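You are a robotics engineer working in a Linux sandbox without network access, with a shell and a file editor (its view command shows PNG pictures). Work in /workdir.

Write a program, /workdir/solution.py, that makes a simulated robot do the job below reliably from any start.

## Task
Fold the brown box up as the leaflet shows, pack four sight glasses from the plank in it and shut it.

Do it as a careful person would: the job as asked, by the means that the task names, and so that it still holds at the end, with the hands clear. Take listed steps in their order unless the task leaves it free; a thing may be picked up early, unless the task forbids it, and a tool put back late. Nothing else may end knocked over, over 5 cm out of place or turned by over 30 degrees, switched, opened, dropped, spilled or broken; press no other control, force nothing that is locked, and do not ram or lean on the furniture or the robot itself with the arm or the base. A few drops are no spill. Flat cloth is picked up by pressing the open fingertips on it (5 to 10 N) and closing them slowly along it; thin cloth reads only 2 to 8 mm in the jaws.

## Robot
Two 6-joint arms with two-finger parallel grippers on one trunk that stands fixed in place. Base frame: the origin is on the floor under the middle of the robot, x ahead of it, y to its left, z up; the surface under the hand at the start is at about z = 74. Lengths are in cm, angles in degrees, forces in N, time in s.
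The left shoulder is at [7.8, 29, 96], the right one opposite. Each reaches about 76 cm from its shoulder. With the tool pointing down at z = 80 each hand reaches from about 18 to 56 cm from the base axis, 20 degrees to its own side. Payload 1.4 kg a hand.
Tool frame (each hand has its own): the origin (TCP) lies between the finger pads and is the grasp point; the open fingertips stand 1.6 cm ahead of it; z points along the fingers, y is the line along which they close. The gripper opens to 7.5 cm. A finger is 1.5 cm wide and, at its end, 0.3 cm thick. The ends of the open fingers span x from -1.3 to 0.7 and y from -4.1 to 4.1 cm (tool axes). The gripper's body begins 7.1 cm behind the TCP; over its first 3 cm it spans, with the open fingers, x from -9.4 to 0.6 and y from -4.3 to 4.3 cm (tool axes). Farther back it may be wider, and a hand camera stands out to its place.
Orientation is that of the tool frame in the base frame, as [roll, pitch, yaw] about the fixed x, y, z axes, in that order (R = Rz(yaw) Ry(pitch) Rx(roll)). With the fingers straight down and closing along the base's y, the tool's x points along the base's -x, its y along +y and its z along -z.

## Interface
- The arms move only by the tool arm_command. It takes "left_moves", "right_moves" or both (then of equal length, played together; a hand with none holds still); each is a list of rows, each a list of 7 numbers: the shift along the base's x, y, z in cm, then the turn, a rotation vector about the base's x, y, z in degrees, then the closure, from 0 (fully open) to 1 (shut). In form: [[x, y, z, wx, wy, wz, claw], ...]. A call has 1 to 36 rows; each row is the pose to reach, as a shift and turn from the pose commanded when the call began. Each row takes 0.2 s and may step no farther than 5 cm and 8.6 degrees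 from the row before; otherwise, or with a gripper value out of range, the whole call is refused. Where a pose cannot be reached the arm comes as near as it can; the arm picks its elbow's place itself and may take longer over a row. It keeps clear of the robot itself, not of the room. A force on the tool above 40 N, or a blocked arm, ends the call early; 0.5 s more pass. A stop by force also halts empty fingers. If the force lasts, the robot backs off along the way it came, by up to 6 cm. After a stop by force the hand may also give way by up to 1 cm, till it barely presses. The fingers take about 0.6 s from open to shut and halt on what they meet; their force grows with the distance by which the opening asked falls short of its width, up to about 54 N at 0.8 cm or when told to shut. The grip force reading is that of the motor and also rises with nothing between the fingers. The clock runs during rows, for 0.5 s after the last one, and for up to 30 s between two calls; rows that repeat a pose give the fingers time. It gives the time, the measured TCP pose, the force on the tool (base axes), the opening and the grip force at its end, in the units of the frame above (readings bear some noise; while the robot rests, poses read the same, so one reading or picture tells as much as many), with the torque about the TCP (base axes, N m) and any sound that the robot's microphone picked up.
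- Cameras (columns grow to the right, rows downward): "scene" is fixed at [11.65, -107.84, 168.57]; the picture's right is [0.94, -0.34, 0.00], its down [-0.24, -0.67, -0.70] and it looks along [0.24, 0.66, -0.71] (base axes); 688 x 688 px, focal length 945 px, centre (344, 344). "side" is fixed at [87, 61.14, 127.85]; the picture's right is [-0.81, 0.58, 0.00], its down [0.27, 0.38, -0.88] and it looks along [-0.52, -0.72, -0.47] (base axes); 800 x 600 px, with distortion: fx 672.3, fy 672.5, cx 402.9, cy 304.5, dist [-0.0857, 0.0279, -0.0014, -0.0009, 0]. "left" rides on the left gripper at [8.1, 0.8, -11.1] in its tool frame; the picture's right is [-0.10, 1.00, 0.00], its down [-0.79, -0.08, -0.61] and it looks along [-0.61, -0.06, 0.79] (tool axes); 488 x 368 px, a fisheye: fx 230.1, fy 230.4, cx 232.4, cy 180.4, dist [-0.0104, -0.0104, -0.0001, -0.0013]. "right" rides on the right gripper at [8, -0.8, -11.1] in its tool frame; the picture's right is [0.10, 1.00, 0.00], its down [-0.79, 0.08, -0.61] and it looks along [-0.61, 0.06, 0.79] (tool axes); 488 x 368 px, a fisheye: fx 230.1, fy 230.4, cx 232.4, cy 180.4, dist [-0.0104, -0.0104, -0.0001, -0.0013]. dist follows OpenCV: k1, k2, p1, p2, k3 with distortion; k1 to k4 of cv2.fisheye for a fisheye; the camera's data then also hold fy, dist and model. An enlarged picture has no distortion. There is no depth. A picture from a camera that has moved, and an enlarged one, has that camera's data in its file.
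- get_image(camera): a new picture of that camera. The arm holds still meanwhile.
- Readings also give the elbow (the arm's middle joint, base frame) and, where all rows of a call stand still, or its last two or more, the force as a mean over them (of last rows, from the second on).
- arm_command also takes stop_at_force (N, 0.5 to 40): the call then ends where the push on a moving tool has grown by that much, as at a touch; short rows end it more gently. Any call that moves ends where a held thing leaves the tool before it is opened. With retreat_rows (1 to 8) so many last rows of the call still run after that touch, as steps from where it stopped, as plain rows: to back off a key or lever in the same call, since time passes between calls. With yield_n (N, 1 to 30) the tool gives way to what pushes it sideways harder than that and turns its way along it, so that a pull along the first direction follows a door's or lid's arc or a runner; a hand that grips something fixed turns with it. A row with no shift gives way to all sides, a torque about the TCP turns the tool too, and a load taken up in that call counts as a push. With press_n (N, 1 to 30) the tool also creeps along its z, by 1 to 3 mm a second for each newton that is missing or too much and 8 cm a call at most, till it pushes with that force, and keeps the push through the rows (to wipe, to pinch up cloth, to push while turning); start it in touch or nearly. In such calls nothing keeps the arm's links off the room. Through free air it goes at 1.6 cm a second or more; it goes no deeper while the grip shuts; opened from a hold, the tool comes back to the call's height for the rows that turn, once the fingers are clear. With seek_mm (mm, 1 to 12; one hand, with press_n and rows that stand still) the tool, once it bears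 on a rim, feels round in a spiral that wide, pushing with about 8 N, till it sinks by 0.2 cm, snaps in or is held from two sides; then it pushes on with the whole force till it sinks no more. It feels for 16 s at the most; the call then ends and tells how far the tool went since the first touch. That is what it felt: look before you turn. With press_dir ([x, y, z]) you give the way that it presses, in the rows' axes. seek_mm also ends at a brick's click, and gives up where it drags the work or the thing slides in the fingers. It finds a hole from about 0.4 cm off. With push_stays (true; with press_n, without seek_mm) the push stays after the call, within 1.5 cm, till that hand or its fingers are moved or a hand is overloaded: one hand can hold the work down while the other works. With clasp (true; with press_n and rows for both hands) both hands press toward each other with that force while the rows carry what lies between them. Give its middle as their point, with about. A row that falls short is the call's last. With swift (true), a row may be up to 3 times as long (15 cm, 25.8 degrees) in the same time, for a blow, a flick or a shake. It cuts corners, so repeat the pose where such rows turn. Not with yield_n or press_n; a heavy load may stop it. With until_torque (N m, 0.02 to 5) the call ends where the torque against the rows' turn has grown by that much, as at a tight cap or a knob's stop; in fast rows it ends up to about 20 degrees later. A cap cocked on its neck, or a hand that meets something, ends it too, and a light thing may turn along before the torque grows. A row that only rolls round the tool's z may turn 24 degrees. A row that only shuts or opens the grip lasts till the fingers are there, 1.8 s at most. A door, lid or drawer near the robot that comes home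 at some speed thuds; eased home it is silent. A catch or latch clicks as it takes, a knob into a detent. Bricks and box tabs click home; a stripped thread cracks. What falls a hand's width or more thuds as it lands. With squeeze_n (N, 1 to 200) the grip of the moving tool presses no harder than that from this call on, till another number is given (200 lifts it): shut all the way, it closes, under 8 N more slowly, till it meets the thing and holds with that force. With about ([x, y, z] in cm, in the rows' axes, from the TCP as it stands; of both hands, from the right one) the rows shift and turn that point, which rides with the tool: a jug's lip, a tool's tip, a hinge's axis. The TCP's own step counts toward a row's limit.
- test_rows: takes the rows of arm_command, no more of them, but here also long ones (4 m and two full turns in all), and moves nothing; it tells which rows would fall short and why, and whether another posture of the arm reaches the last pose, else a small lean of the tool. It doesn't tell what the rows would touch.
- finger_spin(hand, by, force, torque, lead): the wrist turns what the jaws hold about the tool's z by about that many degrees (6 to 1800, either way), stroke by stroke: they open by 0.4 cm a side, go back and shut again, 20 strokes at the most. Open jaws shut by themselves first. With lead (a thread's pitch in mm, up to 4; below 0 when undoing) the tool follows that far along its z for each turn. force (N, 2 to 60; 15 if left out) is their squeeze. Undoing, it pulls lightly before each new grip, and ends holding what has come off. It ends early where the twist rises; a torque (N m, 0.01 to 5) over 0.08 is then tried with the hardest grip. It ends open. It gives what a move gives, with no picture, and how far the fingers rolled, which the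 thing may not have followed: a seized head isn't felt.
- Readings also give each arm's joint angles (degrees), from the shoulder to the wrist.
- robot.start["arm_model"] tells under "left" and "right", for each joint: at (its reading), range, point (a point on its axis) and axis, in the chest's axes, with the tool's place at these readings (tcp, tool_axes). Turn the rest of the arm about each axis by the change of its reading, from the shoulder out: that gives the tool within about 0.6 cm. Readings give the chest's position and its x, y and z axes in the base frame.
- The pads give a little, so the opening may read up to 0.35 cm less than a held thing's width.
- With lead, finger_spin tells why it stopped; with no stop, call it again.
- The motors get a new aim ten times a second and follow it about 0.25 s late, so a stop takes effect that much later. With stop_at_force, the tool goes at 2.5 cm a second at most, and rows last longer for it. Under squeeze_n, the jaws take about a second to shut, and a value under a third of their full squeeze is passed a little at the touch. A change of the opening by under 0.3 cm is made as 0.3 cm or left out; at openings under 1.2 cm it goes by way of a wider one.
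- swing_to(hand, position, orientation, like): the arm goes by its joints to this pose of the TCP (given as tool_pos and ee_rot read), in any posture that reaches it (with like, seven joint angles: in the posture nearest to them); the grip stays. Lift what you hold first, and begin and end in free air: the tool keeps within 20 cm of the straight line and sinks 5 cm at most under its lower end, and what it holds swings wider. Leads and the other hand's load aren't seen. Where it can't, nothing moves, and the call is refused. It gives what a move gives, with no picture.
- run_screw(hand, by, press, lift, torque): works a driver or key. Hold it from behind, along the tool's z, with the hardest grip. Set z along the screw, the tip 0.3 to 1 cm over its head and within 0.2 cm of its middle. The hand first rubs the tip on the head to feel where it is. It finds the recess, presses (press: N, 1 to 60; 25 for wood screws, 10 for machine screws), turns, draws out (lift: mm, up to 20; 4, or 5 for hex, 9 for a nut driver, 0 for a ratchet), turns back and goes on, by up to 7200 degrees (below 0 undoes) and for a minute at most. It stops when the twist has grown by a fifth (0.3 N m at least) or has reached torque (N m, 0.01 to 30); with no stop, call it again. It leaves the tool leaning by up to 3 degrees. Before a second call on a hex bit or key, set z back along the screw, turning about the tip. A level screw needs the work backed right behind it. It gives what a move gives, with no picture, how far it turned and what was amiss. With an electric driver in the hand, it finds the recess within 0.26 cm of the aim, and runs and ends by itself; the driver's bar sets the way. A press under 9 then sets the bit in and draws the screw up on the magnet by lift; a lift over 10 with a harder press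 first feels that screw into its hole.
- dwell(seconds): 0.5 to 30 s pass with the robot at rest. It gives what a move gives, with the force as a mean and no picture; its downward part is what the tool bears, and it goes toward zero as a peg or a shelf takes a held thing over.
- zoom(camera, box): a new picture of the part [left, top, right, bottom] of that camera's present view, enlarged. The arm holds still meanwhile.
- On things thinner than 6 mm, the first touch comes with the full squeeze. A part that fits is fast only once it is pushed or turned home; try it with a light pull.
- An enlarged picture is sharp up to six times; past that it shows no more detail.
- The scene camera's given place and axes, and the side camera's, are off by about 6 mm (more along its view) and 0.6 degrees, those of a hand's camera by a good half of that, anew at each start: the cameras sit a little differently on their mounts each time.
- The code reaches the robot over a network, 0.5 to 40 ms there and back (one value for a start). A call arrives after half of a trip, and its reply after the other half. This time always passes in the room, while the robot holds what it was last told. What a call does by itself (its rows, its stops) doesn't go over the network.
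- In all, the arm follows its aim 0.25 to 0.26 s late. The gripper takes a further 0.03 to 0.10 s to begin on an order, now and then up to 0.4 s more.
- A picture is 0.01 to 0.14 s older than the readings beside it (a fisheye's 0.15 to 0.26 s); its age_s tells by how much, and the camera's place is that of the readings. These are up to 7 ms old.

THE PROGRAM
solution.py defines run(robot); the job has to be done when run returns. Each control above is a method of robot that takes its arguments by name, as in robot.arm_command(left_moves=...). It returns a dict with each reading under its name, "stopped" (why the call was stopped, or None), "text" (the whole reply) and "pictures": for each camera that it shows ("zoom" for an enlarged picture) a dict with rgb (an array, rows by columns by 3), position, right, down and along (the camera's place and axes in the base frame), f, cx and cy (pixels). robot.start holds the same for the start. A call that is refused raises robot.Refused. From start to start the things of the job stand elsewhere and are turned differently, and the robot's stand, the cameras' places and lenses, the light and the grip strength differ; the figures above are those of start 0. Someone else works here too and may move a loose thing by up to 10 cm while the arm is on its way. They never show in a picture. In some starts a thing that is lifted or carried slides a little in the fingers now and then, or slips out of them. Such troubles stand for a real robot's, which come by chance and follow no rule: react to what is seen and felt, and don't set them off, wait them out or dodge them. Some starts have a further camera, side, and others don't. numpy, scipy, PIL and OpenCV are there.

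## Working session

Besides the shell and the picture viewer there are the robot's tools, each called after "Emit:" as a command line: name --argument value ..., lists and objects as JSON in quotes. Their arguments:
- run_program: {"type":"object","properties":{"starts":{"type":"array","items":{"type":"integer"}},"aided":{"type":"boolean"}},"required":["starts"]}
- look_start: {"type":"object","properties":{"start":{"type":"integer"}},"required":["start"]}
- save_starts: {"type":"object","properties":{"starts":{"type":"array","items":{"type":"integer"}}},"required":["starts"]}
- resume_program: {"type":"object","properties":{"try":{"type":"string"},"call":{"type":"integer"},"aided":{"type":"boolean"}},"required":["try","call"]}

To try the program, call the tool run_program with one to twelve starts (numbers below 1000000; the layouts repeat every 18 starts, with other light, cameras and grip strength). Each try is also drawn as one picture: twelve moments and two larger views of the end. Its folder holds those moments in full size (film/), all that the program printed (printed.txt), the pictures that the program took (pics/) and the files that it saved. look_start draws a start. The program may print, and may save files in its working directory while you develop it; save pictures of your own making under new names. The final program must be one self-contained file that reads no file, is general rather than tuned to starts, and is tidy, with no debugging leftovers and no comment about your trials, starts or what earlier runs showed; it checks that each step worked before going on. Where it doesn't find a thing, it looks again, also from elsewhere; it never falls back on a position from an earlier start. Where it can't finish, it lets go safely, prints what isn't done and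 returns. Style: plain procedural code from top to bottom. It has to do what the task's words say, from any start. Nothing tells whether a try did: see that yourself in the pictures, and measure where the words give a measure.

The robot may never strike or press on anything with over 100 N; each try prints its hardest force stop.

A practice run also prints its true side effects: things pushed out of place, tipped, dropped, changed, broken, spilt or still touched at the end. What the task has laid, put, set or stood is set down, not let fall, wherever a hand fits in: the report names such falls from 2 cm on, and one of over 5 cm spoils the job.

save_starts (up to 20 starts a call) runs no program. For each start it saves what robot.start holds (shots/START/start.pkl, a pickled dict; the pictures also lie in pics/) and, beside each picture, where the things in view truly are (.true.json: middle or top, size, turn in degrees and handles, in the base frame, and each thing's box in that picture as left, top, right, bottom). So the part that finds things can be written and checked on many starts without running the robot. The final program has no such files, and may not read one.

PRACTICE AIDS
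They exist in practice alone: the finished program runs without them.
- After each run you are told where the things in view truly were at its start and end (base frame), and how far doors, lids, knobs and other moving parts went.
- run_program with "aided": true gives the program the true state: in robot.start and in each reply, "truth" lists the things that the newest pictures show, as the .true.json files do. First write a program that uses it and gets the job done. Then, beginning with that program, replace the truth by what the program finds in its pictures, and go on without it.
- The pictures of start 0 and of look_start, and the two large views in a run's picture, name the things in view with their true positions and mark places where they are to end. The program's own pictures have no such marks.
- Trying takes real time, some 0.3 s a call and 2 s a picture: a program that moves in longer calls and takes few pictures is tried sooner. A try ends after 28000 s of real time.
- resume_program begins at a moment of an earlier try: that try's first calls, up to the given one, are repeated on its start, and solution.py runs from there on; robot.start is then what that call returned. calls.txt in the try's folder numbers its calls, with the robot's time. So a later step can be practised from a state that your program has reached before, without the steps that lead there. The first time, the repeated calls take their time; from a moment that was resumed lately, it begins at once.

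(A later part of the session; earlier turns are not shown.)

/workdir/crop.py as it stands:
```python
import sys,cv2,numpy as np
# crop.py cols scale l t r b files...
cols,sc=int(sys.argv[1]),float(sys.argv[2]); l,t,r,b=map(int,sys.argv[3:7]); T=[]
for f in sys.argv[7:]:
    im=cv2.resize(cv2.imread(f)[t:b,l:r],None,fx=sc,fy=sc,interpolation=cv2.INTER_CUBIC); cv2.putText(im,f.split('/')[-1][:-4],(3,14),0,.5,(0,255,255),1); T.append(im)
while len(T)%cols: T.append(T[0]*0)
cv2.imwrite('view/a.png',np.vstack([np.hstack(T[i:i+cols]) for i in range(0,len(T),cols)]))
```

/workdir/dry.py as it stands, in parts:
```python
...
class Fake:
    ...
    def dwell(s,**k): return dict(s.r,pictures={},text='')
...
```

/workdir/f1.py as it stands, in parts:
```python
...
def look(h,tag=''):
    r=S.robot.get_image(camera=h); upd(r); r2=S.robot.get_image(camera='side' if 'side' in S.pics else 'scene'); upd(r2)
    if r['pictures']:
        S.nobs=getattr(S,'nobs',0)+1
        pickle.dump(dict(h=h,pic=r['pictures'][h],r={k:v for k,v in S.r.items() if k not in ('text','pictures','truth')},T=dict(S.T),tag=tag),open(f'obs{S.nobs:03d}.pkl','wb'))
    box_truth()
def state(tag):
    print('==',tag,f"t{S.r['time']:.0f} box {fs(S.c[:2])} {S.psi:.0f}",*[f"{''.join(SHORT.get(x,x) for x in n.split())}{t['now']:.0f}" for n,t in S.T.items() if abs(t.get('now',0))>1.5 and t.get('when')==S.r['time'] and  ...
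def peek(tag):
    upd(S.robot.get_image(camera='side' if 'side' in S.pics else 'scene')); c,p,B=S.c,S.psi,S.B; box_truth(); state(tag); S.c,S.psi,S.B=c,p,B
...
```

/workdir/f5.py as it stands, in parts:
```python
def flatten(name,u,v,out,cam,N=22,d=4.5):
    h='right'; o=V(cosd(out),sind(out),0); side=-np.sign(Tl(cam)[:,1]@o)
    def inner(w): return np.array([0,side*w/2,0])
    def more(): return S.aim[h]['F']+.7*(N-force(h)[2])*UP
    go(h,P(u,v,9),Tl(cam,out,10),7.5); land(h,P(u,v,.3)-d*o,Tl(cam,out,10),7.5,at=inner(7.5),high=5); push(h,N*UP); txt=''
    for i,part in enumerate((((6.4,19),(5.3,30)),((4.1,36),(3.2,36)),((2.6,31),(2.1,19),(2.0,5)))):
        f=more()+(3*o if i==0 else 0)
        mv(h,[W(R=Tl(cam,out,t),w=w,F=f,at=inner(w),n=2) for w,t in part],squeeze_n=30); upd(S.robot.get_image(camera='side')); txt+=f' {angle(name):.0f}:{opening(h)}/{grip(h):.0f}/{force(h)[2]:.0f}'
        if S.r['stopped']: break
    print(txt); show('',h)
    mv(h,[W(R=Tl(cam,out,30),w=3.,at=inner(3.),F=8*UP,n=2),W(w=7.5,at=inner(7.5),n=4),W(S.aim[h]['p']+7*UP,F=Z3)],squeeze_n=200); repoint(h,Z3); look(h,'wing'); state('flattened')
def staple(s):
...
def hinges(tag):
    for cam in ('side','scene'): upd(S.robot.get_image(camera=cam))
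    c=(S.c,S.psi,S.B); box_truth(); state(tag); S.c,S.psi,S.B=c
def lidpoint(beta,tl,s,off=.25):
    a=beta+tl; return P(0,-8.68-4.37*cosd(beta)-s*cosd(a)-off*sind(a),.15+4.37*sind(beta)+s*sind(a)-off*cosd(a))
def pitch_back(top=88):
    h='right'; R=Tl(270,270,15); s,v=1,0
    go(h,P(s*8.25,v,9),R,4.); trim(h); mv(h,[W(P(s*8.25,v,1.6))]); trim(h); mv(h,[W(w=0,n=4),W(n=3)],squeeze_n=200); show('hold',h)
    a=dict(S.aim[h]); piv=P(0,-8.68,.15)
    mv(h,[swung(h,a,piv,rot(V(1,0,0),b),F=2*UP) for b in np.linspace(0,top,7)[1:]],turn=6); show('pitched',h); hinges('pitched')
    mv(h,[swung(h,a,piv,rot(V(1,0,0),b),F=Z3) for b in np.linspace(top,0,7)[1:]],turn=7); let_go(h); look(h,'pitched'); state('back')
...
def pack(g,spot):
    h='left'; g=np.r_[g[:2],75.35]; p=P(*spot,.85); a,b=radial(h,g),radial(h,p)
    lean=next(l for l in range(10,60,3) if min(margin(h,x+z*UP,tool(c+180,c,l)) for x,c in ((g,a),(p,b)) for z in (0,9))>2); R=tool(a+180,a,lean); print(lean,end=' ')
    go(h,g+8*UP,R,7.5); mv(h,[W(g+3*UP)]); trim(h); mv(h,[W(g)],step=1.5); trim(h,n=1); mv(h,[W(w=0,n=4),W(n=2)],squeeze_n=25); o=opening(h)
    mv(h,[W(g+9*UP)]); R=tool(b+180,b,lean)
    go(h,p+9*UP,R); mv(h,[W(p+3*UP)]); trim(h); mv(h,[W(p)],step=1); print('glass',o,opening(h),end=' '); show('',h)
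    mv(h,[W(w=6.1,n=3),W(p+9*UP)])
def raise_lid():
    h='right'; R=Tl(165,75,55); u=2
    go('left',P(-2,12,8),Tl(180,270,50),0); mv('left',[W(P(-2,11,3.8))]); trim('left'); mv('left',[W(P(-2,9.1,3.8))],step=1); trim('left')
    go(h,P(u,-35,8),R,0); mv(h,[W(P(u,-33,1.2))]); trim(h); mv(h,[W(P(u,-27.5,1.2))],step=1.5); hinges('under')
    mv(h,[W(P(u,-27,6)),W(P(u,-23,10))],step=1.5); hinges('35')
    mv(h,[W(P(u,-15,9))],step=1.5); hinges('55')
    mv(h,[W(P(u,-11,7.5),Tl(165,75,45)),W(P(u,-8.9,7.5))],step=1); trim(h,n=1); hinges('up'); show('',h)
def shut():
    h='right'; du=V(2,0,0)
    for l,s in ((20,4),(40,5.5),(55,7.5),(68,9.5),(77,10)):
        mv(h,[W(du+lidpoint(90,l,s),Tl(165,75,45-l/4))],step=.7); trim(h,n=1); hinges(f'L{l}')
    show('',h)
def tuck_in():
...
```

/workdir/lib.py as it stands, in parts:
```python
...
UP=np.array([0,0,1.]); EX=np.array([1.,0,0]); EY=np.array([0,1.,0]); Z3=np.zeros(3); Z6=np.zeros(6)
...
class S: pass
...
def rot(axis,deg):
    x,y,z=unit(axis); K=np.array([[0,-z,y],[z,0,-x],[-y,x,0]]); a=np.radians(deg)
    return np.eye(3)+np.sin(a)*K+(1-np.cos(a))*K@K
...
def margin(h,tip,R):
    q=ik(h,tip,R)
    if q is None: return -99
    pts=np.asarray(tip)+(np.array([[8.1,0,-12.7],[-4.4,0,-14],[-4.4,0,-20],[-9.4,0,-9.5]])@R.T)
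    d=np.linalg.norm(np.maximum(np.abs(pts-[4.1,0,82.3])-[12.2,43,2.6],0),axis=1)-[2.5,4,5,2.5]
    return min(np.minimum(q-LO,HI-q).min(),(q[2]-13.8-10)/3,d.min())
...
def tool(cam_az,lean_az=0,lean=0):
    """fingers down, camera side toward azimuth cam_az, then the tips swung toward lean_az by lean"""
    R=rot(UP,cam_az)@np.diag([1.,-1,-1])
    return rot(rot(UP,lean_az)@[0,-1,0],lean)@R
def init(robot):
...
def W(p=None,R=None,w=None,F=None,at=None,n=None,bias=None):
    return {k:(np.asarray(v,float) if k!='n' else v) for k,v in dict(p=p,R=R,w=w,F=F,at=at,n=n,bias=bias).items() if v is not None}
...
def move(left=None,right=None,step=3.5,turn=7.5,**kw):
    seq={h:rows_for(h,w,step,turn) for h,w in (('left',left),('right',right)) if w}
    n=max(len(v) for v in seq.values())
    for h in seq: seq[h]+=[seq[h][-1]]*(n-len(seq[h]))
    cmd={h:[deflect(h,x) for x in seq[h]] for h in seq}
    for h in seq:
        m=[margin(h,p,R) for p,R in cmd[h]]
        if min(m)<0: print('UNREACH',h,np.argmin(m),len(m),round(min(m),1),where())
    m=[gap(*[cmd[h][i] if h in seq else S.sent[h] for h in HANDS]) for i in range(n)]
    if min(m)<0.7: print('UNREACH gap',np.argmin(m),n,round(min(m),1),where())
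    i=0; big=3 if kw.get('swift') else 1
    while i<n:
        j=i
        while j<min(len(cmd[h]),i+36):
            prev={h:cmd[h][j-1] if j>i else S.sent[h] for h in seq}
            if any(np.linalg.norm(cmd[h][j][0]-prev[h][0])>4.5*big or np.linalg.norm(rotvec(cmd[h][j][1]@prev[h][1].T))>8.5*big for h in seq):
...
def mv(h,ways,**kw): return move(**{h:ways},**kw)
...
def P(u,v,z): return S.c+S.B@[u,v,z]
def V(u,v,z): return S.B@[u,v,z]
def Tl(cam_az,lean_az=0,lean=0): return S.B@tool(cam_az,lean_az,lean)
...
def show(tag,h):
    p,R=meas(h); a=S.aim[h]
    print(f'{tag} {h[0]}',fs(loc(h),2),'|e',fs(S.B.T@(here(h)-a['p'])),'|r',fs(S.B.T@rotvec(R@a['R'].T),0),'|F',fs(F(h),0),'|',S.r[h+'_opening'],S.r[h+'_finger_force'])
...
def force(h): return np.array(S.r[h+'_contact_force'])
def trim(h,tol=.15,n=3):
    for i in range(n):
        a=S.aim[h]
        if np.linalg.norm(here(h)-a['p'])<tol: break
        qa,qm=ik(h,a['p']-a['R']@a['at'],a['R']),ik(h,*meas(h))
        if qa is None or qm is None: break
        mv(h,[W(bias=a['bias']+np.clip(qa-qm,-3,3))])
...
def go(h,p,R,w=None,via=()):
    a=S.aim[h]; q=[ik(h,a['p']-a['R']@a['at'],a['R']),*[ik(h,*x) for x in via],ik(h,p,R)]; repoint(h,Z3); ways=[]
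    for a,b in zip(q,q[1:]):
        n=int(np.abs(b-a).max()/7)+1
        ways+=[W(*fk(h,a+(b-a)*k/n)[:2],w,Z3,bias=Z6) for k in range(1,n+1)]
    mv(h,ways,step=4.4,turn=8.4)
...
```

Emit:
resume_program --try "070_start15" --call 855 --aided true

```text
start 15: the program crashed; ended at 869 s after 25 calls; force stops 0; side effects: none; picture: runs/071_start15/film.png
truly, at the start (base frame, cm): brown box middle [43.7, -16.9, 74.1], turned -174.0 degrees; sight glass middle [48.5, 8.7, 75.8], turned 80.0 degrees; brown box inside top [43.7, -17.1, 74.3], turned -174.0 degrees; sight glass middle [32.5, 8.7, 75.8], turned 0.0 degrees; sight glass middle [56.5, 8.7, 75.8], turned 120.0 degrees; sight glass middle [40.5, 8.7, 75.8], turned 40.0 degrees; plank middle [44.5, 8.7, 74.4], turned -90.0 degrees; brown box right side middle [33.4, -18.0, 74.1], turned to 0.0 degrees (shut 90.0, open 0.0); brown box right front ear middle [32.3, -7.0, 74.1], turned to -0.0 degrees (shut 90.0, open 0.0); brown box inner wall middle [42.1, -1.3, 74.1], turned to 0.0 degrees (shut 90.0, open 0.0); brown box wall top middle [42.3, -3.7, 74.1], turned to -0.0 degrees (shut 90.0, open 0.0); brown box front wall middle [42.6, -6.2, 74.1], turned to -0.0 degrees (shut 90.0, open 0.0); brown box right back ear middle [34.5, -28.7, 74.1], turned to 0.0 degrees (shut 90.0, open 0.0); brown box back wall middle [44.8, -27.7, 74.1], turned to -0.0 degrees (shut 90.0, open 0.0); brown box left front ear middle [52.8, -4.9, 74.1], turned to -0.0 degrees (shut 90.0, open 0.0); duster middle [64.8, 21.9, 76.0], its own corners [[53.0, 22.4, 74.1], [65.1, 27.8, 74.1], [76.0, 13.9, 76.5], [72.8, 23.3, 75.8]], 21% lying open
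truly, at the end (base frame, cm): brown box middle [38.7, -11.9, 74.1], turned 169.0 degrees; sight glass middle [48.5, 8.7, 75.8], turned 80.0 degrees; brown box inside top [38.7, -12.0, 74.3], turned 169.0 degrees; sight glass middle [32.5, 8.7, 75.8], turned 0.0 degrees; sight glass middle [56.5, 8.7, 75.8], turned 120.0 degrees; sight glass middle [40.5, 8.7, 75.8], turned 40.0 degrees; brown box left side middle [46.7, -13.4, 76.3], turned to 91.8 degrees (shut 90.0, open 0.0); brown box wall top middle [40.3, -3.7, 78.5], turned to 78.2 degrees (shut 90.0, open 0.0); brown box left back ear middle [42.7, -21.2, 76.2], turned to 87.2 degrees (shut 90.0, open 0.0); brown box inner wall middle [40.3, -4.0, 76.5], turned to 100.6 degrees (shut 90.0, open 0.0); brown box front wall middle [40.4, -3.3, 76.3], turned to 89.5 degrees (shut 90.0, open 0.0); brown box back wall middle [36.7, -22.3, 75.0], turned to 24.4 degrees (shut 90.0, open 0.0); brown box right front ear middle [34.9, -2.6, 76.4], turned to 89.5 degrees (shut 90.0, open 0.0); brown box right side middle [30.7, -10.3, 76.3], turned to 88.9 degrees (shut 90.0, open 0.0); brown box right back ear middle [31.5, -19.1, 76.3], turned to 86.4 degrees (shut 90.0, open 0.0); brown box left lid wing middle [42.6, -32.7, 80.7], turned to 86.9 degrees (shut 90.0, open 0.0)
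truly, parts that move: brown box right side turns from 90 (shut) to 0 (open) degrees: 0 at the start, 0 to 88.9 on the way, 88.9 at the end; brown box right front ear turns from 90 (shut) to 0 (open) degrees: -0 at the start, -0 to 89.8 on the way, 89.5 at the end; brown box inner wall turns from 90 (shut) to 0 (open) degrees: 0 at the start, 0 to 101.5 on the way, 100.6 at the end; brown box wall top turns from 90 (shut) to 0 (open) degrees: -0 at the start, -0 to 79.2 on the way, 78.2 at the end; brown box front wall turns from 90 (shut) to 0 (open) degrees: -0 at the start, -0 to 90.3 on the way, 89.5 at the end; brown box right back ear turns from 90 (shut) to 0 (open) degrees: 0 at the start, 0 to 149.6 on the way, 86.4 at the end; brown box back wall turns from 90 (shut) to 0 (open) degrees: -0 at the start, -0.1 to 79 on the way, 24.4 at the end; brown box left front ear turns from 90 (shut) to 0 (open) degrees: -0 at the start, -0 to 89.8 on the way, 89.6 at the end
hold r 8.24 -0.04 1.72 |e -0.0 -0.0 0.1 |r 0 0 0 |F -2 -2 -0 | 0.22 52.6
pitched r 8.17 -9.91 9.39 |e -0.1 -0.1 0.5 |r 1 0 -1 |F -2 -2 9 | 0.22 53.3
== pitched t862 box 36.0 -20.8 -11 NbE89 bW79 FbE89 FLw87 tilt 79
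== back t868 box 38.7 -11.9 -11 NbE86 bW24 FbE87 FLw87
UNREACH right 0 1 -2.8 run:501 park:226
   note {'right hand out of reach, approached as far as the arm can': 'row 1 (row 1: joint 4 at its end (1 is at the shoulder); short by 0.9 cm and 0.0'}
Traceback (most recent call last):
  File "solution.py", line 501, in run
    let_go('left'); park('left'); look('right'); pitch_back(); park('right')
                                                               ~~~~^^^^^^^^^
  File "solution.py", line 226, in park
    if p[2]<TABLE+12: mv(h,[W(np.r_[p[:2],TABLE+12],F=Z3,bias=Z6)])
                      ~~^^^^^^^^^^^^^^^^^^^^^^^^^^^^^^^^^^^^^^^^^^^
  File "solution.py", line 144, in mv
    def mv(h,ways,**kw): return move(**{h:ways},**kw)
                                ~~~~^^^^^^^^^^^^^^^^^
  File "solution.py", line 134, in move
    if any('reach' in k for k in extra): raise RuntimeError('reach')
                                         ^^^^^^^^^^^^^^^^^^^^^^^^^^^
RuntimeError: reach
```

```bash
cd /workdir; tail -3 runs/071_start15/calls.txt; cat > e1.py <<'E'
def run(robot):
    init(robot); look('right'); S.quiet=S.quiet[:7]
    go('right',P(6,-2,22),Tl(270,90,15)); go('right',np.array([30,-50,100.]),tool(180))
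    for x,spot in ((32.5,(3.3,-3.4)),(40.5,(-3.3,-3.4)),(48.5,(3.3,3.1)),(56.5,(-3.3,3.1))): pack(np.array([x,8.7]),spot)
    look('left'); state('packed')
    raise_lid(); shut(); tuck_in()
E
sed -i "s/go(h,P(u,-35,8),R,0); mv(h,\[W(P(u,-33,1.2))\]); trim(h); mv(h,\[W(P(u,-27.5,1.2))\],step=1.5)/go(h,P(u,-36,12),R,0); mv(h,[W(P(u,-33,2.2))]); trim(h); mv(h,[W(P(u,-27.5,2.2))],step=1.5)/" f5.py
./mk.sh f1.py f2.py f3.py f4.py f5.py e1.py; python3 dry.py 069
```

```text
878 868.1 s get_image
879 868.1 s get_image
880 868.9 s arm_command
069
   UNREACH right 12 13 -2.5 run:504 raise_lid:482 go:223
```

```bash
cd /workdir; cat > t.py <<'E'
exec(open('lib.py').read())
S.c=np.array([38.7,-11.9,74]); S.psi=-11; S.B=rot(UP,S.psi)
path=[(2,-35,10),(2,-33,2.2),(2,-27.5,2.2),(2,-27,6),(2,-23,10),(2,-15,9),(2,-9,7.5)]
for cam,az,l in ((165,75,55),(165,75,45),(150,60,55),(135,45,55),(135,45,65),(150,60,65),(180,90,50),(120,30,60)):
    print(cam,az,l,[int(margin('right',P(*p),Tl(cam,az,l))) for p in path])
E
python3 t.py
```

```text
165 75 55 [8, 7, 5, 5, 7, 8, 8]
165 75 45 [10, 6, 5, 6, 9, 9, 10]
150 60 55 [7, 4, 3, 4, 7, 7, 7]
135 45 55 [5, 2, 3, 4, 6, 7, 7]
135 45 65 [4, 1, 2, 2, 4, 5, 6]
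150 60 65 [6, 4, 2, 3, 5, 6, 6]
180 90 50 [-1, 10, 7, 8, 9, 10, 11]
120 30 60 [4, 2, 2, 3, 5, 5, 5]
```

```bash
cd /workdir; sed -i "s/h='right'; R=Tl(165,75,55); u=2/h='right'; R=Tl(150,60,55); u=2/; s/go(h,P(u,-36,12),R,0)/go(h,P(u,-35,10),R,0)/" f5.py
./mk.sh f1.py f2.py f3.py f4.py f5.py e1.py; python3 dry.py 069
```

```text
069
```

Emit:
resume_program --try "071_start15" --call 879 --aided true

```text
start 15: the program crashed; ended at 874 s after 5 calls; force stops 0; side effects: none; picture: runs/072_start15/film.png
truly, at the start (base frame, cm): brown box middle [43.7, -16.9, 74.1], turned -174.0 degrees; sight glass middle [48.5, 8.7, 75.8], turned 80.0 degrees; brown box inside top [43.7, -17.1, 74.3], turned -174.0 degrees; sight glass middle [32.5, 8.7, 75.8], turned 0.0 degrees; sight glass middle [56.5, 8.7, 75.8], turned 120.0 degrees; sight glass middle [40.5, 8.7, 75.8], turned 40.0 degrees; plank middle [44.5, 8.7, 74.4], turned -90.0 degrees; brown box right side middle [33.4, -18.0, 74.1], turned to 0.0 degrees (shut 90.0, open 0.0); brown box right front ear middle [32.3, -7.0, 74.1], turned to -0.0 degrees (shut 90.0, open 0.0); brown box inner wall middle [42.1, -1.3, 74.1], turned to 0.0 degrees (shut 90.0, open 0.0); brown box wall top middle [42.3, -3.7, 74.1], turned to -0.0 degrees (shut 90.0, open 0.0); brown box front wall middle [42.6, -6.2, 74.1], turned to -0.0 degrees (shut 90.0, open 0.0); brown box right back ear middle [34.5, -28.7, 74.1], turned to 0.0 degrees (shut 90.0, open 0.0); brown box back wall middle [44.8, -27.7, 74.1], turned to -0.0 degrees (shut 90.0, open 0.0); brown box left front ear middle [52.8, -4.9, 74.1], turned to -0.0 degrees (shut 90.0, open 0.0); duster middle [64.8, 21.9, 76.0], its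 own corners [[53.0, 22.4, 74.1], [65.1, 27.8, 74.1], [76.0, 13.9, 76.5], [72.8, 23.3, 75.8]], 21% lying open
truly, at the end (base frame, cm): brown box middle [38.7, -11.9, 74.1], turned 169.0 degrees; sight glass middle [48.5, 8.7, 75.8], turned 80.0 degrees; brown box inside top [38.7, -12.0, 74.3], turned 169.0 degrees; sight glass middle [32.5, 8.7, 75.8], turned 0.0 degrees; sight glass middle [56.5, 8.7, 75.8], turned 120.0 degrees; sight glass middle [40.5, 8.7, 75.8], turned 40.0 degrees; brown box lid flap middle [33.6, -38.3, 83.9], turned to 89.4 degrees (shut 90.0, open 0.0); plank middle [44.5, 8.7, 74.4], turned -90.0 degrees; brown box right lid wing middle [27.4, -29.7, 80.8], turned to 89.1 degrees (shut 90.0, open 0.0); brown box lid middle [34.9, -31.6, 79.1], turned to -1.5 degrees (shut 90.0, open 0.0); brown box left lid wing middle [42.6, -32.7, 80.7], turned to 86.9 degrees (shut 90.0, open 0.0); brown box right front ear middle [34.9, -2.6, 76.4], turned to 89.5 degrees (shut 90.0, open 0.0); brown box wall top middle [40.3, -3.7, 78.5], turned to 78.2 degrees (shut 90.0, open 0.0); brown box front wall middle [40.4, -3.3, 76.3], turned to 89.5 degrees (shut 90.0, open 0.0); brown box inner wall middle [40.3, -4.0, 76.5], turned to 100.6 degrees (shut 90.0, open 0.0); white plug middle [54.6, -51.5, 74.6], turned -90.0 degrees
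truly, parts that move: brown box right side turns from 90 (shut) to 0 (open) degrees: 0 at the start, 0 to 88.9 on the way, 88.9 at the end; brown box right front ear turns from 90 (shut) to 0 (open) degrees: -0 at the start, -0 to 89.6 on the way, 89.5 at the end; brown box inner wall turns from 90 (shut) to 0 (open) degrees: 0 at the start, 0 to 101.5 on the way, 100.6 at the end; brown box wall top turns from 90 (shut) to 0 (open) degrees: -0 at the start, -0 to 79.1 on the way, 78.2 at the end; brown box front wall turns from 90 (shut) to 0 (open) degrees: -0 at the start, -0 to 90 on the way, 89.5 at the end; brown box right back ear turns from 90 (shut) to 0 (open) degrees: 0 at the start, 0 to 87.3 on the way, 86.4 at the end; brown box back wall turns from 90 (shut) to 0 (open) degrees: -0 at the start, -0 to 79 on the way, 24.4 at the end; brown box left front ear turns from 90 (shut) to 0 (open) degrees: -0 at the start, -0 to 89.6 on the way, 89.6 at the end
   note {'right hand out of reach, approached as far as the arm can': 'row 18 (row 18: joint 4 at its end (1 is at the shoulder); short by 1.0 cm and 2'}
Traceback (most recent call last):
  File "solution.py", line 501, in run
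    go('right',P(6,-2,22),Tl(270,90,15)); go('right',np.array([30,-50,100.]),tool(180))
                                          ~~^^^^^^^^^^^^^^^^^^^^^^^^^^^^^^^^^^^^^^^^^^^
  File "solution.py", line 223, in go
    mv(h,ways,step=4.4,turn=8.4)
    ~~^^^^^^^^^^^^^^^^^^^^^^^^^^
  File "solution.py", line 144, in mv
    def mv(h,ways,**kw): return move(**{h:ways},**kw)
                                ~~~~^^^^^^^^^^^^^^^^^
  File "solution.py", line 134, in move
    if any('reach' in k for k in extra): raise RuntimeError('reach')
                                         ^^^^^^^^^^^^^^^^^^^^^^^^^^^
RuntimeError: reach
```

```bash
cd /workdir; sed -i "s/np.array(\[30,-50,100.\])/np.array([33,-50,94.])/" e1.py; sed -i "s/if min(m)<0: print('UNREACH',h/if min(m)<1.5: print('UNREACH',h/" lib.py
./mk.sh f1.py f2.py f3.py f4.py f5.py e1.py; python3 dry.py 072
```

```text
072
```

Emit:
resume_program --try "071_start15" --call 879 --aided true

```text
start 15: the program ran to its end; ended at 1037 s after 144 calls; force stops 3, the hardest at 52 N; side effects: sg box lid is still touched; picture: runs/073_start15/film.png
truly, at the start (base frame, cm): brown box middle [43.7, -16.9, 74.1], turned -174.0 degrees; sight glass middle [48.5, 8.7, 75.8], turned 80.0 degrees; brown box inside top [43.7, -17.1, 74.3], turned -174.0 degrees; sight glass middle [32.5, 8.7, 75.8], turned 0.0 degrees; sight glass middle [56.5, 8.7, 75.8], turned 120.0 degrees; sight glass middle [40.5, 8.7, 75.8], turned 40.0 degrees; plank middle [44.5, 8.7, 74.4], turned -90.0 degrees; brown box right side middle [33.4, -18.0, 74.1], turned to 0.0 degrees (shut 90.0, open 0.0); brown box right front ear middle [32.3, -7.0, 74.1], turned to -0.0 degrees (shut 90.0, open 0.0); brown box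 inner wall middle [42.1, -1.3, 74.1], turned to 0.0 degrees (shut 90.0, open 0.0); brown box wall top middle [42.3, -3.7, 74.1], turned to -0.0 degrees (shut 90.0, open 0.0); brown box front wall middle [42.6, -6.2, 74.1], turned to -0.0 degrees (shut 90.0, open 0.0); brown box right back ear middle [34.5, -28.7, 74.1], turned to 0.0 degrees (shut 90.0, open 0.0); brown box back wall middle [44.8, -27.7, 74.1], turned to -0.0 degrees (shut 90.0, open 0.0); brown box left front ear middle [52.8, -4.9, 74.1], turned to -0.0 degrees (shut 90.0, open 0.0); duster middle [64.8, 21.9, 76.0], its own corners [[53.0, 22.4, 74.1], [65.1, 27.8, 74.1], [76.0, 13.9, 76.5], [72.8, 23.3, 75.8]], 21% lying open
truly, at the end (base frame, cm): brown box middle [41.3, -1.5, 74.1], turned 180.0 degrees; sight glass middle [44.2, -4.6, 75.3], turned -3.0 degrees; brown box inside top [41.3, -1.7, 74.3], turned 180.0 degrees; sight glass middle [37.9, -4.9, 75.3], turned 25.0 degrees; sight glass middle [44.5, 1.5, 75.3], turned 69.0 degrees; sight glass middle [37.9, 1.7, 75.3], turned 100.0 degrees; brown box lid middle [41.3, -7.0, 85.7], turned to 32.3 degrees (shut 90.0, open 0.0); brown box wall top middle [41.4, 6.8, 78.5], turned to 78.1 degrees (shut 90.0, open 0.0); brown box inner wall middle [41.4, 6.5, 76.5], turned to 100.8 degrees (shut 90.0, open 0.0); brown box lid flap middle [41.3, -1.8, 92.3], turned to 89.8 degrees (shut 90.0, open 0.0); brown box front wall middle [41.4, 7.2, 76.3], turned to 89.5 degrees (shut 90.0, open 0.0); brown box right front ear middle [35.9, 6.9, 76.4], turned to 89.5 degrees (shut 90.0, open 0.0); brown box left lid wing middle [49.5, -5.5, 85.3], turned to 72.5 degrees (shut 90.0, open 0.0); brown box right side middle [33.1, -1.5, 76.3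], turned to 88.7 degrees (shut 90.0, open 0.0); brown box right lid wing middle [33.6, -5.3, 85.3], turned to 89.1 degrees (shut 90.0, open 0.0); brown box left side middle [49.5, -1.6, 76.3], turned to 88.4 degrees (shut 90.0, open 0.0)
truly, parts that move: brown box right side turns from 90 (shut) to 0 (open) degrees: 0 at the start, 0 to 88.9 on the way, 88.7 at the end; brown box right front ear turns from 90 (shut) to 0 (open) degrees: -0 at the start, -0 to 90 on the way, 89.5 at the end; brown box inner wall turns from 90 (shut) to 0 (open) degrees: 0 at the start, 0 to 100.8 on the way, 100.8 at the end; brown box wall top turns from 90 (shut) to 0 (open) degrees: -0 at the start, -0 to 78.2 on the way, 78.1 at the end; brown box front wall turns from 90 (shut) to 0 (open) degrees: -0 at the start, -0 to 90.6 on the way, 89.5 at the end; brown box right back ear turns from 90 (shut) to 0 (open) degrees: 0 at the start, 0 to 90.1 on the way, 90.1 at the end; brown box back wall turns from 90 (shut) to 0 (open) degrees: -0 at the start, -0 to 91.7 on the way, 91.5 at the end; brown box left front ear turns from 90 (shut) to 0 (open) degrees: -0 at the start, -0 to -0 on the way, -0 at the end
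25 glass 5.14 5.14  l 3.38 -3.33 1.48 |e 0.1 0.1 0.6 |r 0 0 -0 |F 0 -1 1 | 5.14 25.7
16 glass 5.15 5.15  l -3.32 -3.41 1.52 |e -0.0 -0.0 0.7 |r -0 -0 -0 |F 0 -0 1 | 5.15 25.7
16 glass 5.15 5.15  l 3.29 3.10 1.44 |e -0.0 -0.0 0.6 |r -0 -0 -0 |F 0 -1 1 | 5.15 25.0
19 glass 5.15 5.15  l -3.62 3.27 1.04 |e -0.3 0.2 0.2 |r 0 0 -0 |F -0 0 1 | 5.15 26.2
== packed t954 box 38.7 -11.9 -11 FbE87 bW24 NbE86 Lt89
== under t972 box 38.7 -11.9 -11 FLw87 Lt89 NLw89
== 35 t974 box 38.7 -11.9 -11 FLw87 Lt89 NLw89
== 55 t976 box 38.8 -11.6 -11 bW56 FLw87 Lt89 L5 NLw89
== up t979 box 38.8 -11.6 -11 FbE89 bW87 NbE89 FLw87 L5 NLw89
 r 2.39 -8.81 7.78 |e 0.4 0.1 0.3 |r 0 -1 -1 |F -3 -0 0 | 0.0 39.4
== L20 t981 box 38.9 -11.5 -10 FbE90 bW91 NbE90 FLw87 L12 NLw89
== L40 t983 box 39.0 -11.4 -9 FbE90 bW91 NbE90 FLw87 L32 NLw89
== L55 t985 box 39.3 -10.9 -6 FbE96 bW91 FLw86 Lt89 L43 NLw89
STOP 5 (right limit == L68 t987 box 39.9 -9.8 -2 FbE115 bW92 FLw79 Lt89 L43 NLw89
STOP 5 (right limit == L77 t989 box 40.0 -9.3 -1 FbE116 bW92 FLw75 L43 NLw89
 r 2.76 -1.09 9.00 |e 0.0 0.0 0.0 |r 0 0 0 |F 1 -7 12 | 0.0 0.1
== guided t994 box 40.0 -9.2 -1 FbE108 bW91 FLw75 Lt89 L44 NLw89
 l -2.06 7.12 5.99 |e -0.1 -0.1 -0.0 |r -0 0 -0 |F -3 2 1 | 0.0 41.1
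STOP 1 (right limit == L83 t997 box 40.5 -5.5 -1 bW92 FLw73 Lt130 L44 NLw89
 r 2.59 2.29 8.45 |e 0.0 0.0 0.0 |r 0 0 0 |F -1 -8 14 | 0.0 0.2
== left off t999 box 40.5 -5.5 -1 FbE113 bW92 FLw73 Lt90 L44 NLw89
== pressed t1005 box 41.3 -1.7 0 FbE112 bW92 FLw72 Lt90 L44 NLw89
 r 2.96 5.56 7.94 |e 0.1 -0.2 -0.1 |r 0 0 0 |F -2 -5 13 | 0.02 1.6
== free t1006 box 41.3 -1.5 0 FLw72 Lt90 L32 NLw89
== later t1022 box 41.3 -1.5 0 FLw72 Lt90 L32 NLw89
== later t1037 box 41.3 -1.5 0 FLw72 Lt90 L32 NLw89
```

```bash
cd /workdir
ls runs/073_start15/pics | grep -E "side.png|left.png" | tr '\n' ' '; ls runs/073_start15/film
```

```text
1025_left.png 1026_side.png 1043_side.png 1046_side.png 1049_side.png 1053_side.png 1057_side.png 1061_side.png 1065_side.png 1068_side.png 1071_side.png 1077_side.png 1081_side.png 1084_side.png 1090_side.png 1093_side.png 1096_side.png 1099_side.png 954_side.png 957_side.png 00_868s.png
01_914s.png
02_972s.png
03_974s.png
04_979s.png
05_983s.png
06_987s.png
07_994s.png
08_999s.png
09_1005s.png
10_1022s.png
11_1037s.png
```

View /workdir/runs/073_start15/film.png

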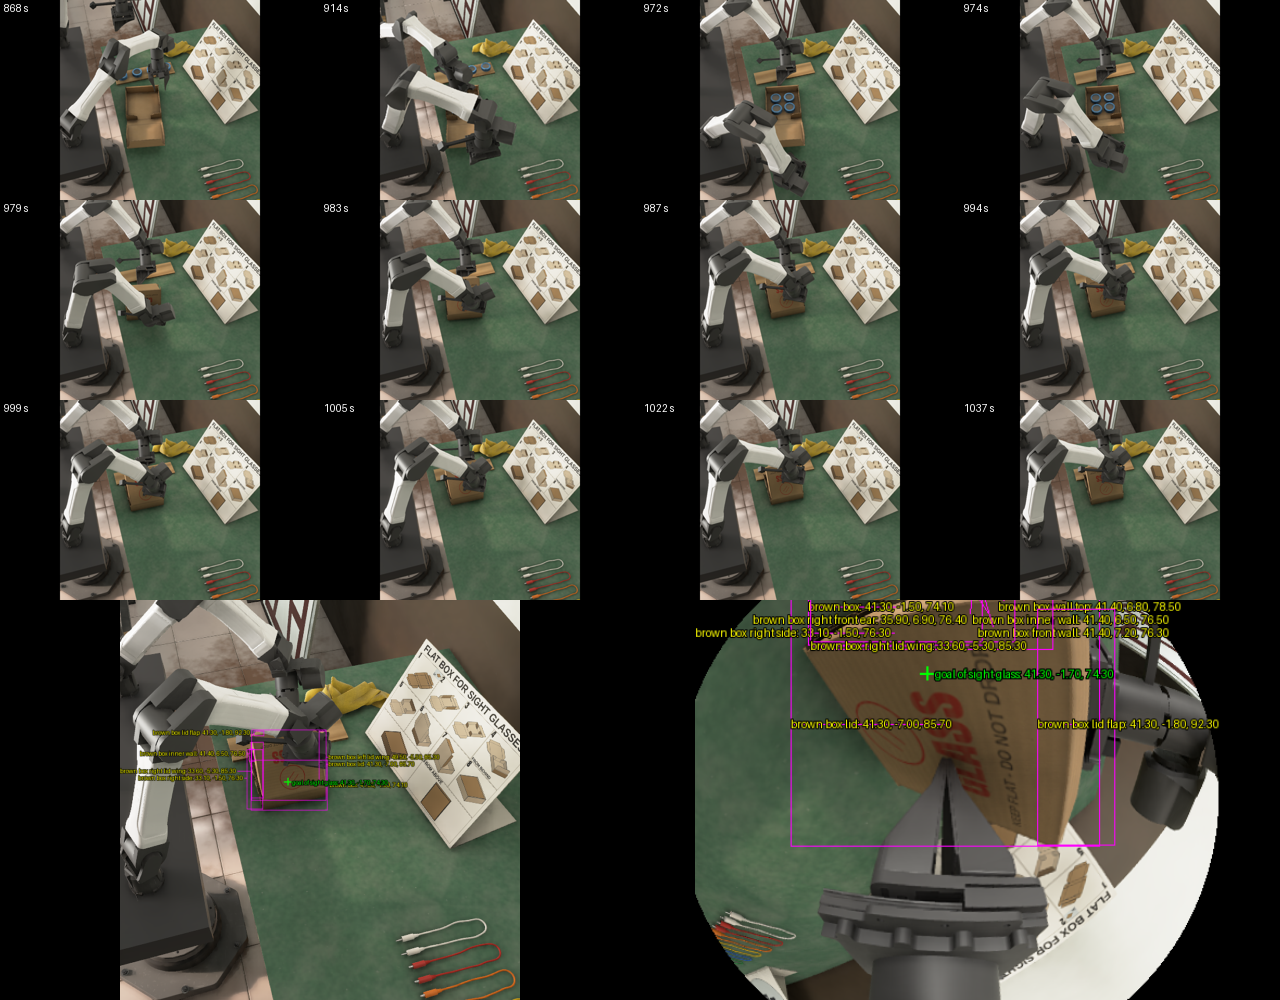

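```bash
cd /workdir; cat > t.py <<'E'
exec(open('lib.py').read())
for c,psi in (((38,-12),-10),((38,-18),-10),((40,-18),0),((40,-22),-15),((38,-25),-10)):
  S.c=np.array([*c,74.]); S.psi=psi; S.B=rot(UP,S.psi); piv=P(0,-8.68,.15)
  for lean in (0,20,35):
    R=Tl(180,0,lean); p=P(0,8.35,1.6); o=[]
    for b in (0,20,40,60,75,88):
        Q=rot(V(1,0,0),b); o.append(int(margin('right',piv+Q@(p-piv),Q@R)))
    print(c,psi,lean,o)
E
python3 t.py; grep -n get_image runs/070_start15/calls.txt | sed -n 1,400p | awk '$2>795 && $2<815' | cut -c1-40
```

```text
(38, -12) -10 0 [13, 13, 14, 13, 11, -17]
(38, -12) -10 20 [8, 9, 10, 9, 8, 3]
(38, -12) -10 35 [6, 6, 7, 7, 7, -18]
(38, -18) -10 0 [13, 13, 14, 13, 11, -28]
(38, -18) -10 20 [8, 9, 10, 9, 8, 0]
(38, -18) -10 35 [6, 6, 7, 7, 7, -6]
(40, -18) 0 0 [13, 15, 16, 16, -7, -43]
(40, -18) 0 20 [9, 10, 11, 12, 11, -21]
(40, -18) 0 35 [7, 7, 8, 9, 9, 4]
(40, -22) -15 0 [15, 16, 15, 14, 10, -31]
(40, -22) -15 20 [11, 11, 11, 10, 9, 0]
(40, -22) -15 35 [9, 9, 9, 8, 8, -2]
(38, -25) -10 0 [13, 13, 14, 13, -8, -38]
(38, -25) -10 20 [8, 9, 10, 9, 8, -22]
(38, -25) -10 35 [6, 6, 7, 7, 7, 0]
817:817 798.8 s get_image
819:819 800.2 s get_image
821:821 802.4 s get_image
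823:823 805.2 s get_image
824:824 805.2 s get_image
```

```bash
cd /workdir; python3 - <<'E'
s=open('f5.py').read()
s=s.replace("def flatten(name,u,v,out,cam,N=22,d=4.5):","def flatten(name,u,v,out,cam,N=22,d=4.5,hold=15):")
s=s.replace("    print(txt); show('',h)\n    mv(h,[W(R=Tl(cam,out,30)","    S.r=S.robot.dwell(seconds=hold); peek('held'); print(txt); show('',h)\n    mv(h,[W(R=Tl(cam,out,30)")
s=s.replace("""def pitch_back(top=88):
    h='right'; R=Tl(270,270,15); s,v=1,0
    go(h,P(s*8.25,v,9),R,4.); trim(h); mv(h,[W(P(s*8.25,v,1.6))]);""","""def pitch_back(top=80):
    h='right'; R=Tl(180,0,25)
    go(h,P(0,8.35,9),R,4.); trim(h); mv(h,[W(P(0,8.35,1.6))]);""")
s=s.replace("for l,s in ((20,4),(40,5.5),(55,7.5),(68,9.5),(77,10)):\n        mv(h,[W(du+lidpoint(90,l,s),Tl(165,75,45-l/4))],step=.7); trim(h,n=1); hinges(f'L{l}')",
"for l,s in ((20,4),(40,5.5),(55,7.5),(68,9.5),(77,10)):\n        mv(h,[W(du+lidpoint(90,l,s),Tl(165,75,45-l/4))],step=.7); trim(h,n=1); hinges(f'L{l}')\n        if np.linalg.norm(force(h))>14: raise RuntimeError('jam')")
open('f5.py','w').write(s)
E
cat > e1.py <<'E'
def run(robot):
    init(robot); look('right'); S.quiet=S.quiet[:7]
    flatten('left lid wing',7.78,-22,0,270)
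    pitch_back(); go('right',P(6,-2,22),Tl(270,90,15)); go('right',np.array([33,-50,94.]),tool(180))
    for x,spot in ((32.5,(3.3,-3.4)),(40.5,(-3.3,-3.4)),(48.5,(3.3,3.1)),(56.5,(-3.3,3.1))): pack(np.array([x,8.7]),spot)
    look('left'); state('packed')
    raise_lid(); shut(); tuck_in()
E
./mk.sh f1.py f2.py f3.py f4.py f5.py e1.py; python3 dry.py 070
```

```text
070
```

Emit:
resume_program --try "070_start15" --call 824 --aided true

```text
start 15: the program ran to its end; ended at 1030 s after 182 calls; force stops 0; side effects: sg box lid is still touched; picture: runs/074_start15/film.png
truly, at the start (base frame, cm): brown box middle [43.7, -16.9, 74.1], turned -174.0 degrees; sight glass middle [48.5, 8.7, 75.8], turned 80.0 degrees; brown box inside top [43.7, -17.1, 74.3], turned -174.0 degrees; sight glass middle [32.5, 8.7, 75.8], turned 0.0 degrees; sight glass middle [56.5, 8.7, 75.8], turned 120.0 degrees; sight glass middle [40.5, 8.7, 75.8], turned 40.0 degrees; plank middle [44.5, 8.7, 74.4], turned -90.0 degrees; brown box right side middle [33.4, -18.0, 74.1], turned to 0.0 degrees (shut 90.0, open 0.0); brown box right front ear middle [32.3, -7.0, 74.1], turned to -0.0 degrees (shut 90.0, open 0.0); brown box inner wall middle [42.1, -1.3, 74.1], turned to 0.0 degrees (shut 90.0, open 0.0); brown box wall top middle [42.3, -3.7, 74.1], turned to -0.0 degrees (shut 90.0, open 0.0); brown box front wall middle [42.6, -6.2, 74.1], turned to -0.0 degrees (shut 90.0, open 0.0); brown box right back ear middle [34.5, -28.7, 74.1], turned to 0.0 degrees (shut 90.0, open 0.0); brown box back wall middle [44.8, -27.7, 74.1], turned to -0.0 degrees (shut 90.0, open 0.0); brown box left front ear middle [52.8, -4.9, 74.1], turned to -0.0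 degrees (shut 90.0, open 0.0); duster middle [64.8, 21.9, 76.0], its own corners [[53.0, 22.4, 74.1], [65.1, 27.8, 74.1], [76.0, 13.9, 76.5], [72.8, 23.3, 75.8]], 21% lying open
truly, at the end (base frame, cm): brown box middle [37.9, -12.3, 74.1], turned 172.0 degrees; sight glass middle [40.7, -15.6, 75.3], turned -13.0 degrees; brown box inside top [37.9, -12.5, 74.3], turned 172.0 degrees; sight glass middle [34.4, -15.0, 75.3], turned 16.0 degrees; sight glass middle [41.7, -9.3, 75.3], turned 60.0 degrees; sight glass middle [35.3, -8.4, 75.3], turned 91.0 degrees; brown box lid middle [37.7, -14.2, 82.2], turned to 69.4 degrees (shut 90.0, open 0.0); brown box lid flap middle [38.8, -6.3, 84.4], turned to 89.7 degrees (shut 90.0, open 0.0); brown box wall top middle [39.1, -4.1, 78.5], turned to 77.3 degrees (shut 90.0, open 0.0); brown box front wall middle [39.1, -3.7, 76.3], turned to 89.5 degrees (shut 90.0, open 0.0); brown box inner wall middle [39.0, -4.4, 76.5], turned to 101.5 degrees (shut 90.0, open 0.0); brown box left lid wing middle [45.1, -14.2, 80.9], turned to 103.2 degrees (shut 90.0, open 0.0); brown box right front ear middle [33.6, -3.3, 76.3], turned to 89.5 degrees (shut 90.0, open 0.0); brown box right lid wing middle [30.2, -12.2, 80.8], turned to 89.1 degrees (shut 90.0, open 0.0); plank middle [44.5, 8.7, 74.4], turned -90.0 degrees; brown box left side middle [46.0, -13.4, 76.3], turned to 89.3 degrees (shut 90.0, open 0.0)
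truly, parts that move: brown box right side turns from 90 (shut) to 0 (open) degrees: 0 at the start, 0 to 89.3 on the way, 89.3 at the end; brown box right front ear turns from 90 (shut) to 0 (open) degrees: -0 at the start, -0 to 90 on the way, 89.5 at the end; brown box inner wall turns from 90 (shut) to 0 (open) degrees: 0 at the start, 0 to 102.4 on the way, 101.5 at the end; brown box wall top turns from 90 (shut) to 0 (open) degrees: -0 at the start, -0 to 79.4 on the way, 77.3 at the end; brown box front wall turns from 90 (shut) to 0 (open) degrees: -0 at the start, -0 to 90.6 on the way, 89.5 at the end; brown box right back ear turns from 90 (shut) to 0 (open) degrees: 0 at the start, 0 to 90.1 on the way, 90.1 at the end; brown box back wall turns from 90 (shut) to 0 (open) degrees: -0 at the start, -0.1 to 90.6 on the way, 90.6 at the end; brown box left front ear turns from 90 (shut) to 0 (open) degrees: -0 at the start, -0 to 89.8 on the way, 89.8 at the end
== held t838 box 37.9 -12.9 -9 Lt90 FLw172 NLw89 FbE80 NbE85
 99:5.16/0/16 134:3.12/0/17 172:1.97/0/24
 r 2.92 -21.86 -0.30 |e -0.7 -0.1 -0.2 |r -1 1 -1 |F 1 2 24 | 2.02 0.8
== flattened t841 box 37.9 -12.9 -9 Lt90 FLw104 NLw89 FbE80 NbE85
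hold r -0.12 8.18 1.41 |e -0.1 -0.2 -0.2 |r -1 0 0 |F 0 -1 0 | 0.86 53.5
pitched r 0.37 -7.69 16.71 |e 0.4 -0.5 -0.5 |r -3 -3 -1 |F -1 -1 2 | 0.88 52.7
== pitched t856 box 37.0 -21.2 -11 L2 bW74 FbE88 NbE88 tilt 76
== back t861 box 37.6 -12.9 -11 bW24 FbE81 NbE86
25 glass 5.16 5.16  l 3.02 -3.26 1.31 |e -0.3 0.1 0.5 |r 0 0 -0 |F -0 0 2 | 5.16 25.5
16 glass 5.15 5.15  l -3.21 -3.43 1.62 |e 0.1 -0.0 0.8 |r -0 -0 0 |F 0 0 0 | 5.15 25.4
16 glass 5.16 5.16  l 3.23 3.20 1.30 |e -0.1 0.1 0.5 |r 0 0 0 |F -1 1 1 | 5.16 25.2
19 glass 5.16 5.16  l -3.47 3.24 0.99 |e -0.2 0.1 0.1 |r 0 0 -0 |F 0 -0 1 | 5.16 21.6
== packed t951 box 37.6 -12.9 -11 Lt89 FbE81 NbE86
== under t967 box 37.6 -12.9 -11 Lt89 FLw103 NLw89
== 35 t969 box 37.6 -12.9 -11 Lt89 L2 FLw103 NLw89
== 55 t971 box 37.7 -12.4 -11 Lt89 L5 FLw103 NLw89 bW56
== up t974 box 37.7 -12.4 -10 L6 FLw103 NLw89 bW86 FbE89 NbE89
 r 2.12 -8.81 7.78 |e 0.1 0.1 0.3 |r 1 -0 -0 |F -0 -2 2 | 0.0 34.0
== L20 t975 box 37.7 -12.4 -10 L11 FLw103 NLw89 bW91 FbE90 NbE90
== L40 t978 box 37.8 -12.3 -9 L32 FLw103 NLw89 bW91 FbE90 NbE90
== L55 t980 box 37.9 -12.3 -8 Lt89 L50 FLw103 NLw89 bW91 FbE90
== L68 t982 box 37.9 -12.3 -8 Lt89 L64 FLw103 NLw89 bW91
== L77 t984 box 37.9 -12.3 -8 Lt89 L75 FLw103 NLw89 bW91
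 r 2.18 1.01 7.01 |e 0.2 -0.0 -0.0 |r -0 0 -0 |F -3 -1 2 | 0.0 33.7
== guided t989 box 37.9 -12.3 -8 Lt114 L75 FLw103 NLw89 bW90
 l -2.04 7.22 6.02 |e -0.0 0.0 0.0 |r 0 0 -0 |F -3 3 1 | 0.0 40.7
== L83 t991 box 37.9 -12.3 -8 Lt122 L81 FLw103 NLw89 bW91
 r 2.07 1.48 5.99 |e 0.1 -0.0 -0.0 |r -0 0 -0 |F 1 -3 5 | 0.0 34.3
== left off t993 box 37.9 -12.3 -8 Lt95 L82 FLw103 NLw89 bW91
== pressed t997 box 37.9 -12.3 -8 Lt90 L92 FLw103 NLw89
 r 1.61 2.65 3.93 |e -0.1 0.0 -0.0 |r -0 -0 -0 |F -2 -3 17 | 0.0 34.0
== free t999 box 37.9 -12.3 -8 Lt90 L70 FLw103 NLw89
== later t1014 box 37.9 -12.3 -8 Lt90 L70 FLw103 NLw89
== later t1030 box 37.9 -12.3 -8 Lt90 L69 FLw103 NLw89
```

```bash
cd /workdir
tail -24 runs/074_start15/calls.txt | cut -c1-40 | tr '\n' ';'; P=runs/074_start15/pics; F=$(ls $P/*_side.png | sort -t/ -k4 -n | tail -6); python3 crop.py 3 2 290 270 500 470 $F
```

```text
983 988.8 s get_image;984 988.8 s get_image;985 990.0 s arm_command;986 990.8 s arm_command;987 990.8 s get_image;988 990.8 s get_image;989 992.8 s arm_command;990 992.8 s get_image;991 992.8 s get_image;992 994.4 s arm_command;993 995.5 s arm_command;994 996.5 s arm_command;995 997.4 s arm_command;996 997.4 s get_image;997 997.4 s get_image;998 998.6 s arm_command;999 998.6 s get_image;1000 998.6 s get_image;1001 1014.2 s dwell;1002 1014.2 s get_image;1003 1014.2 s get_image;1004 1029.7 s dwell;1005 1029.7 s get_image;1006 1029.8 s get_image;
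```

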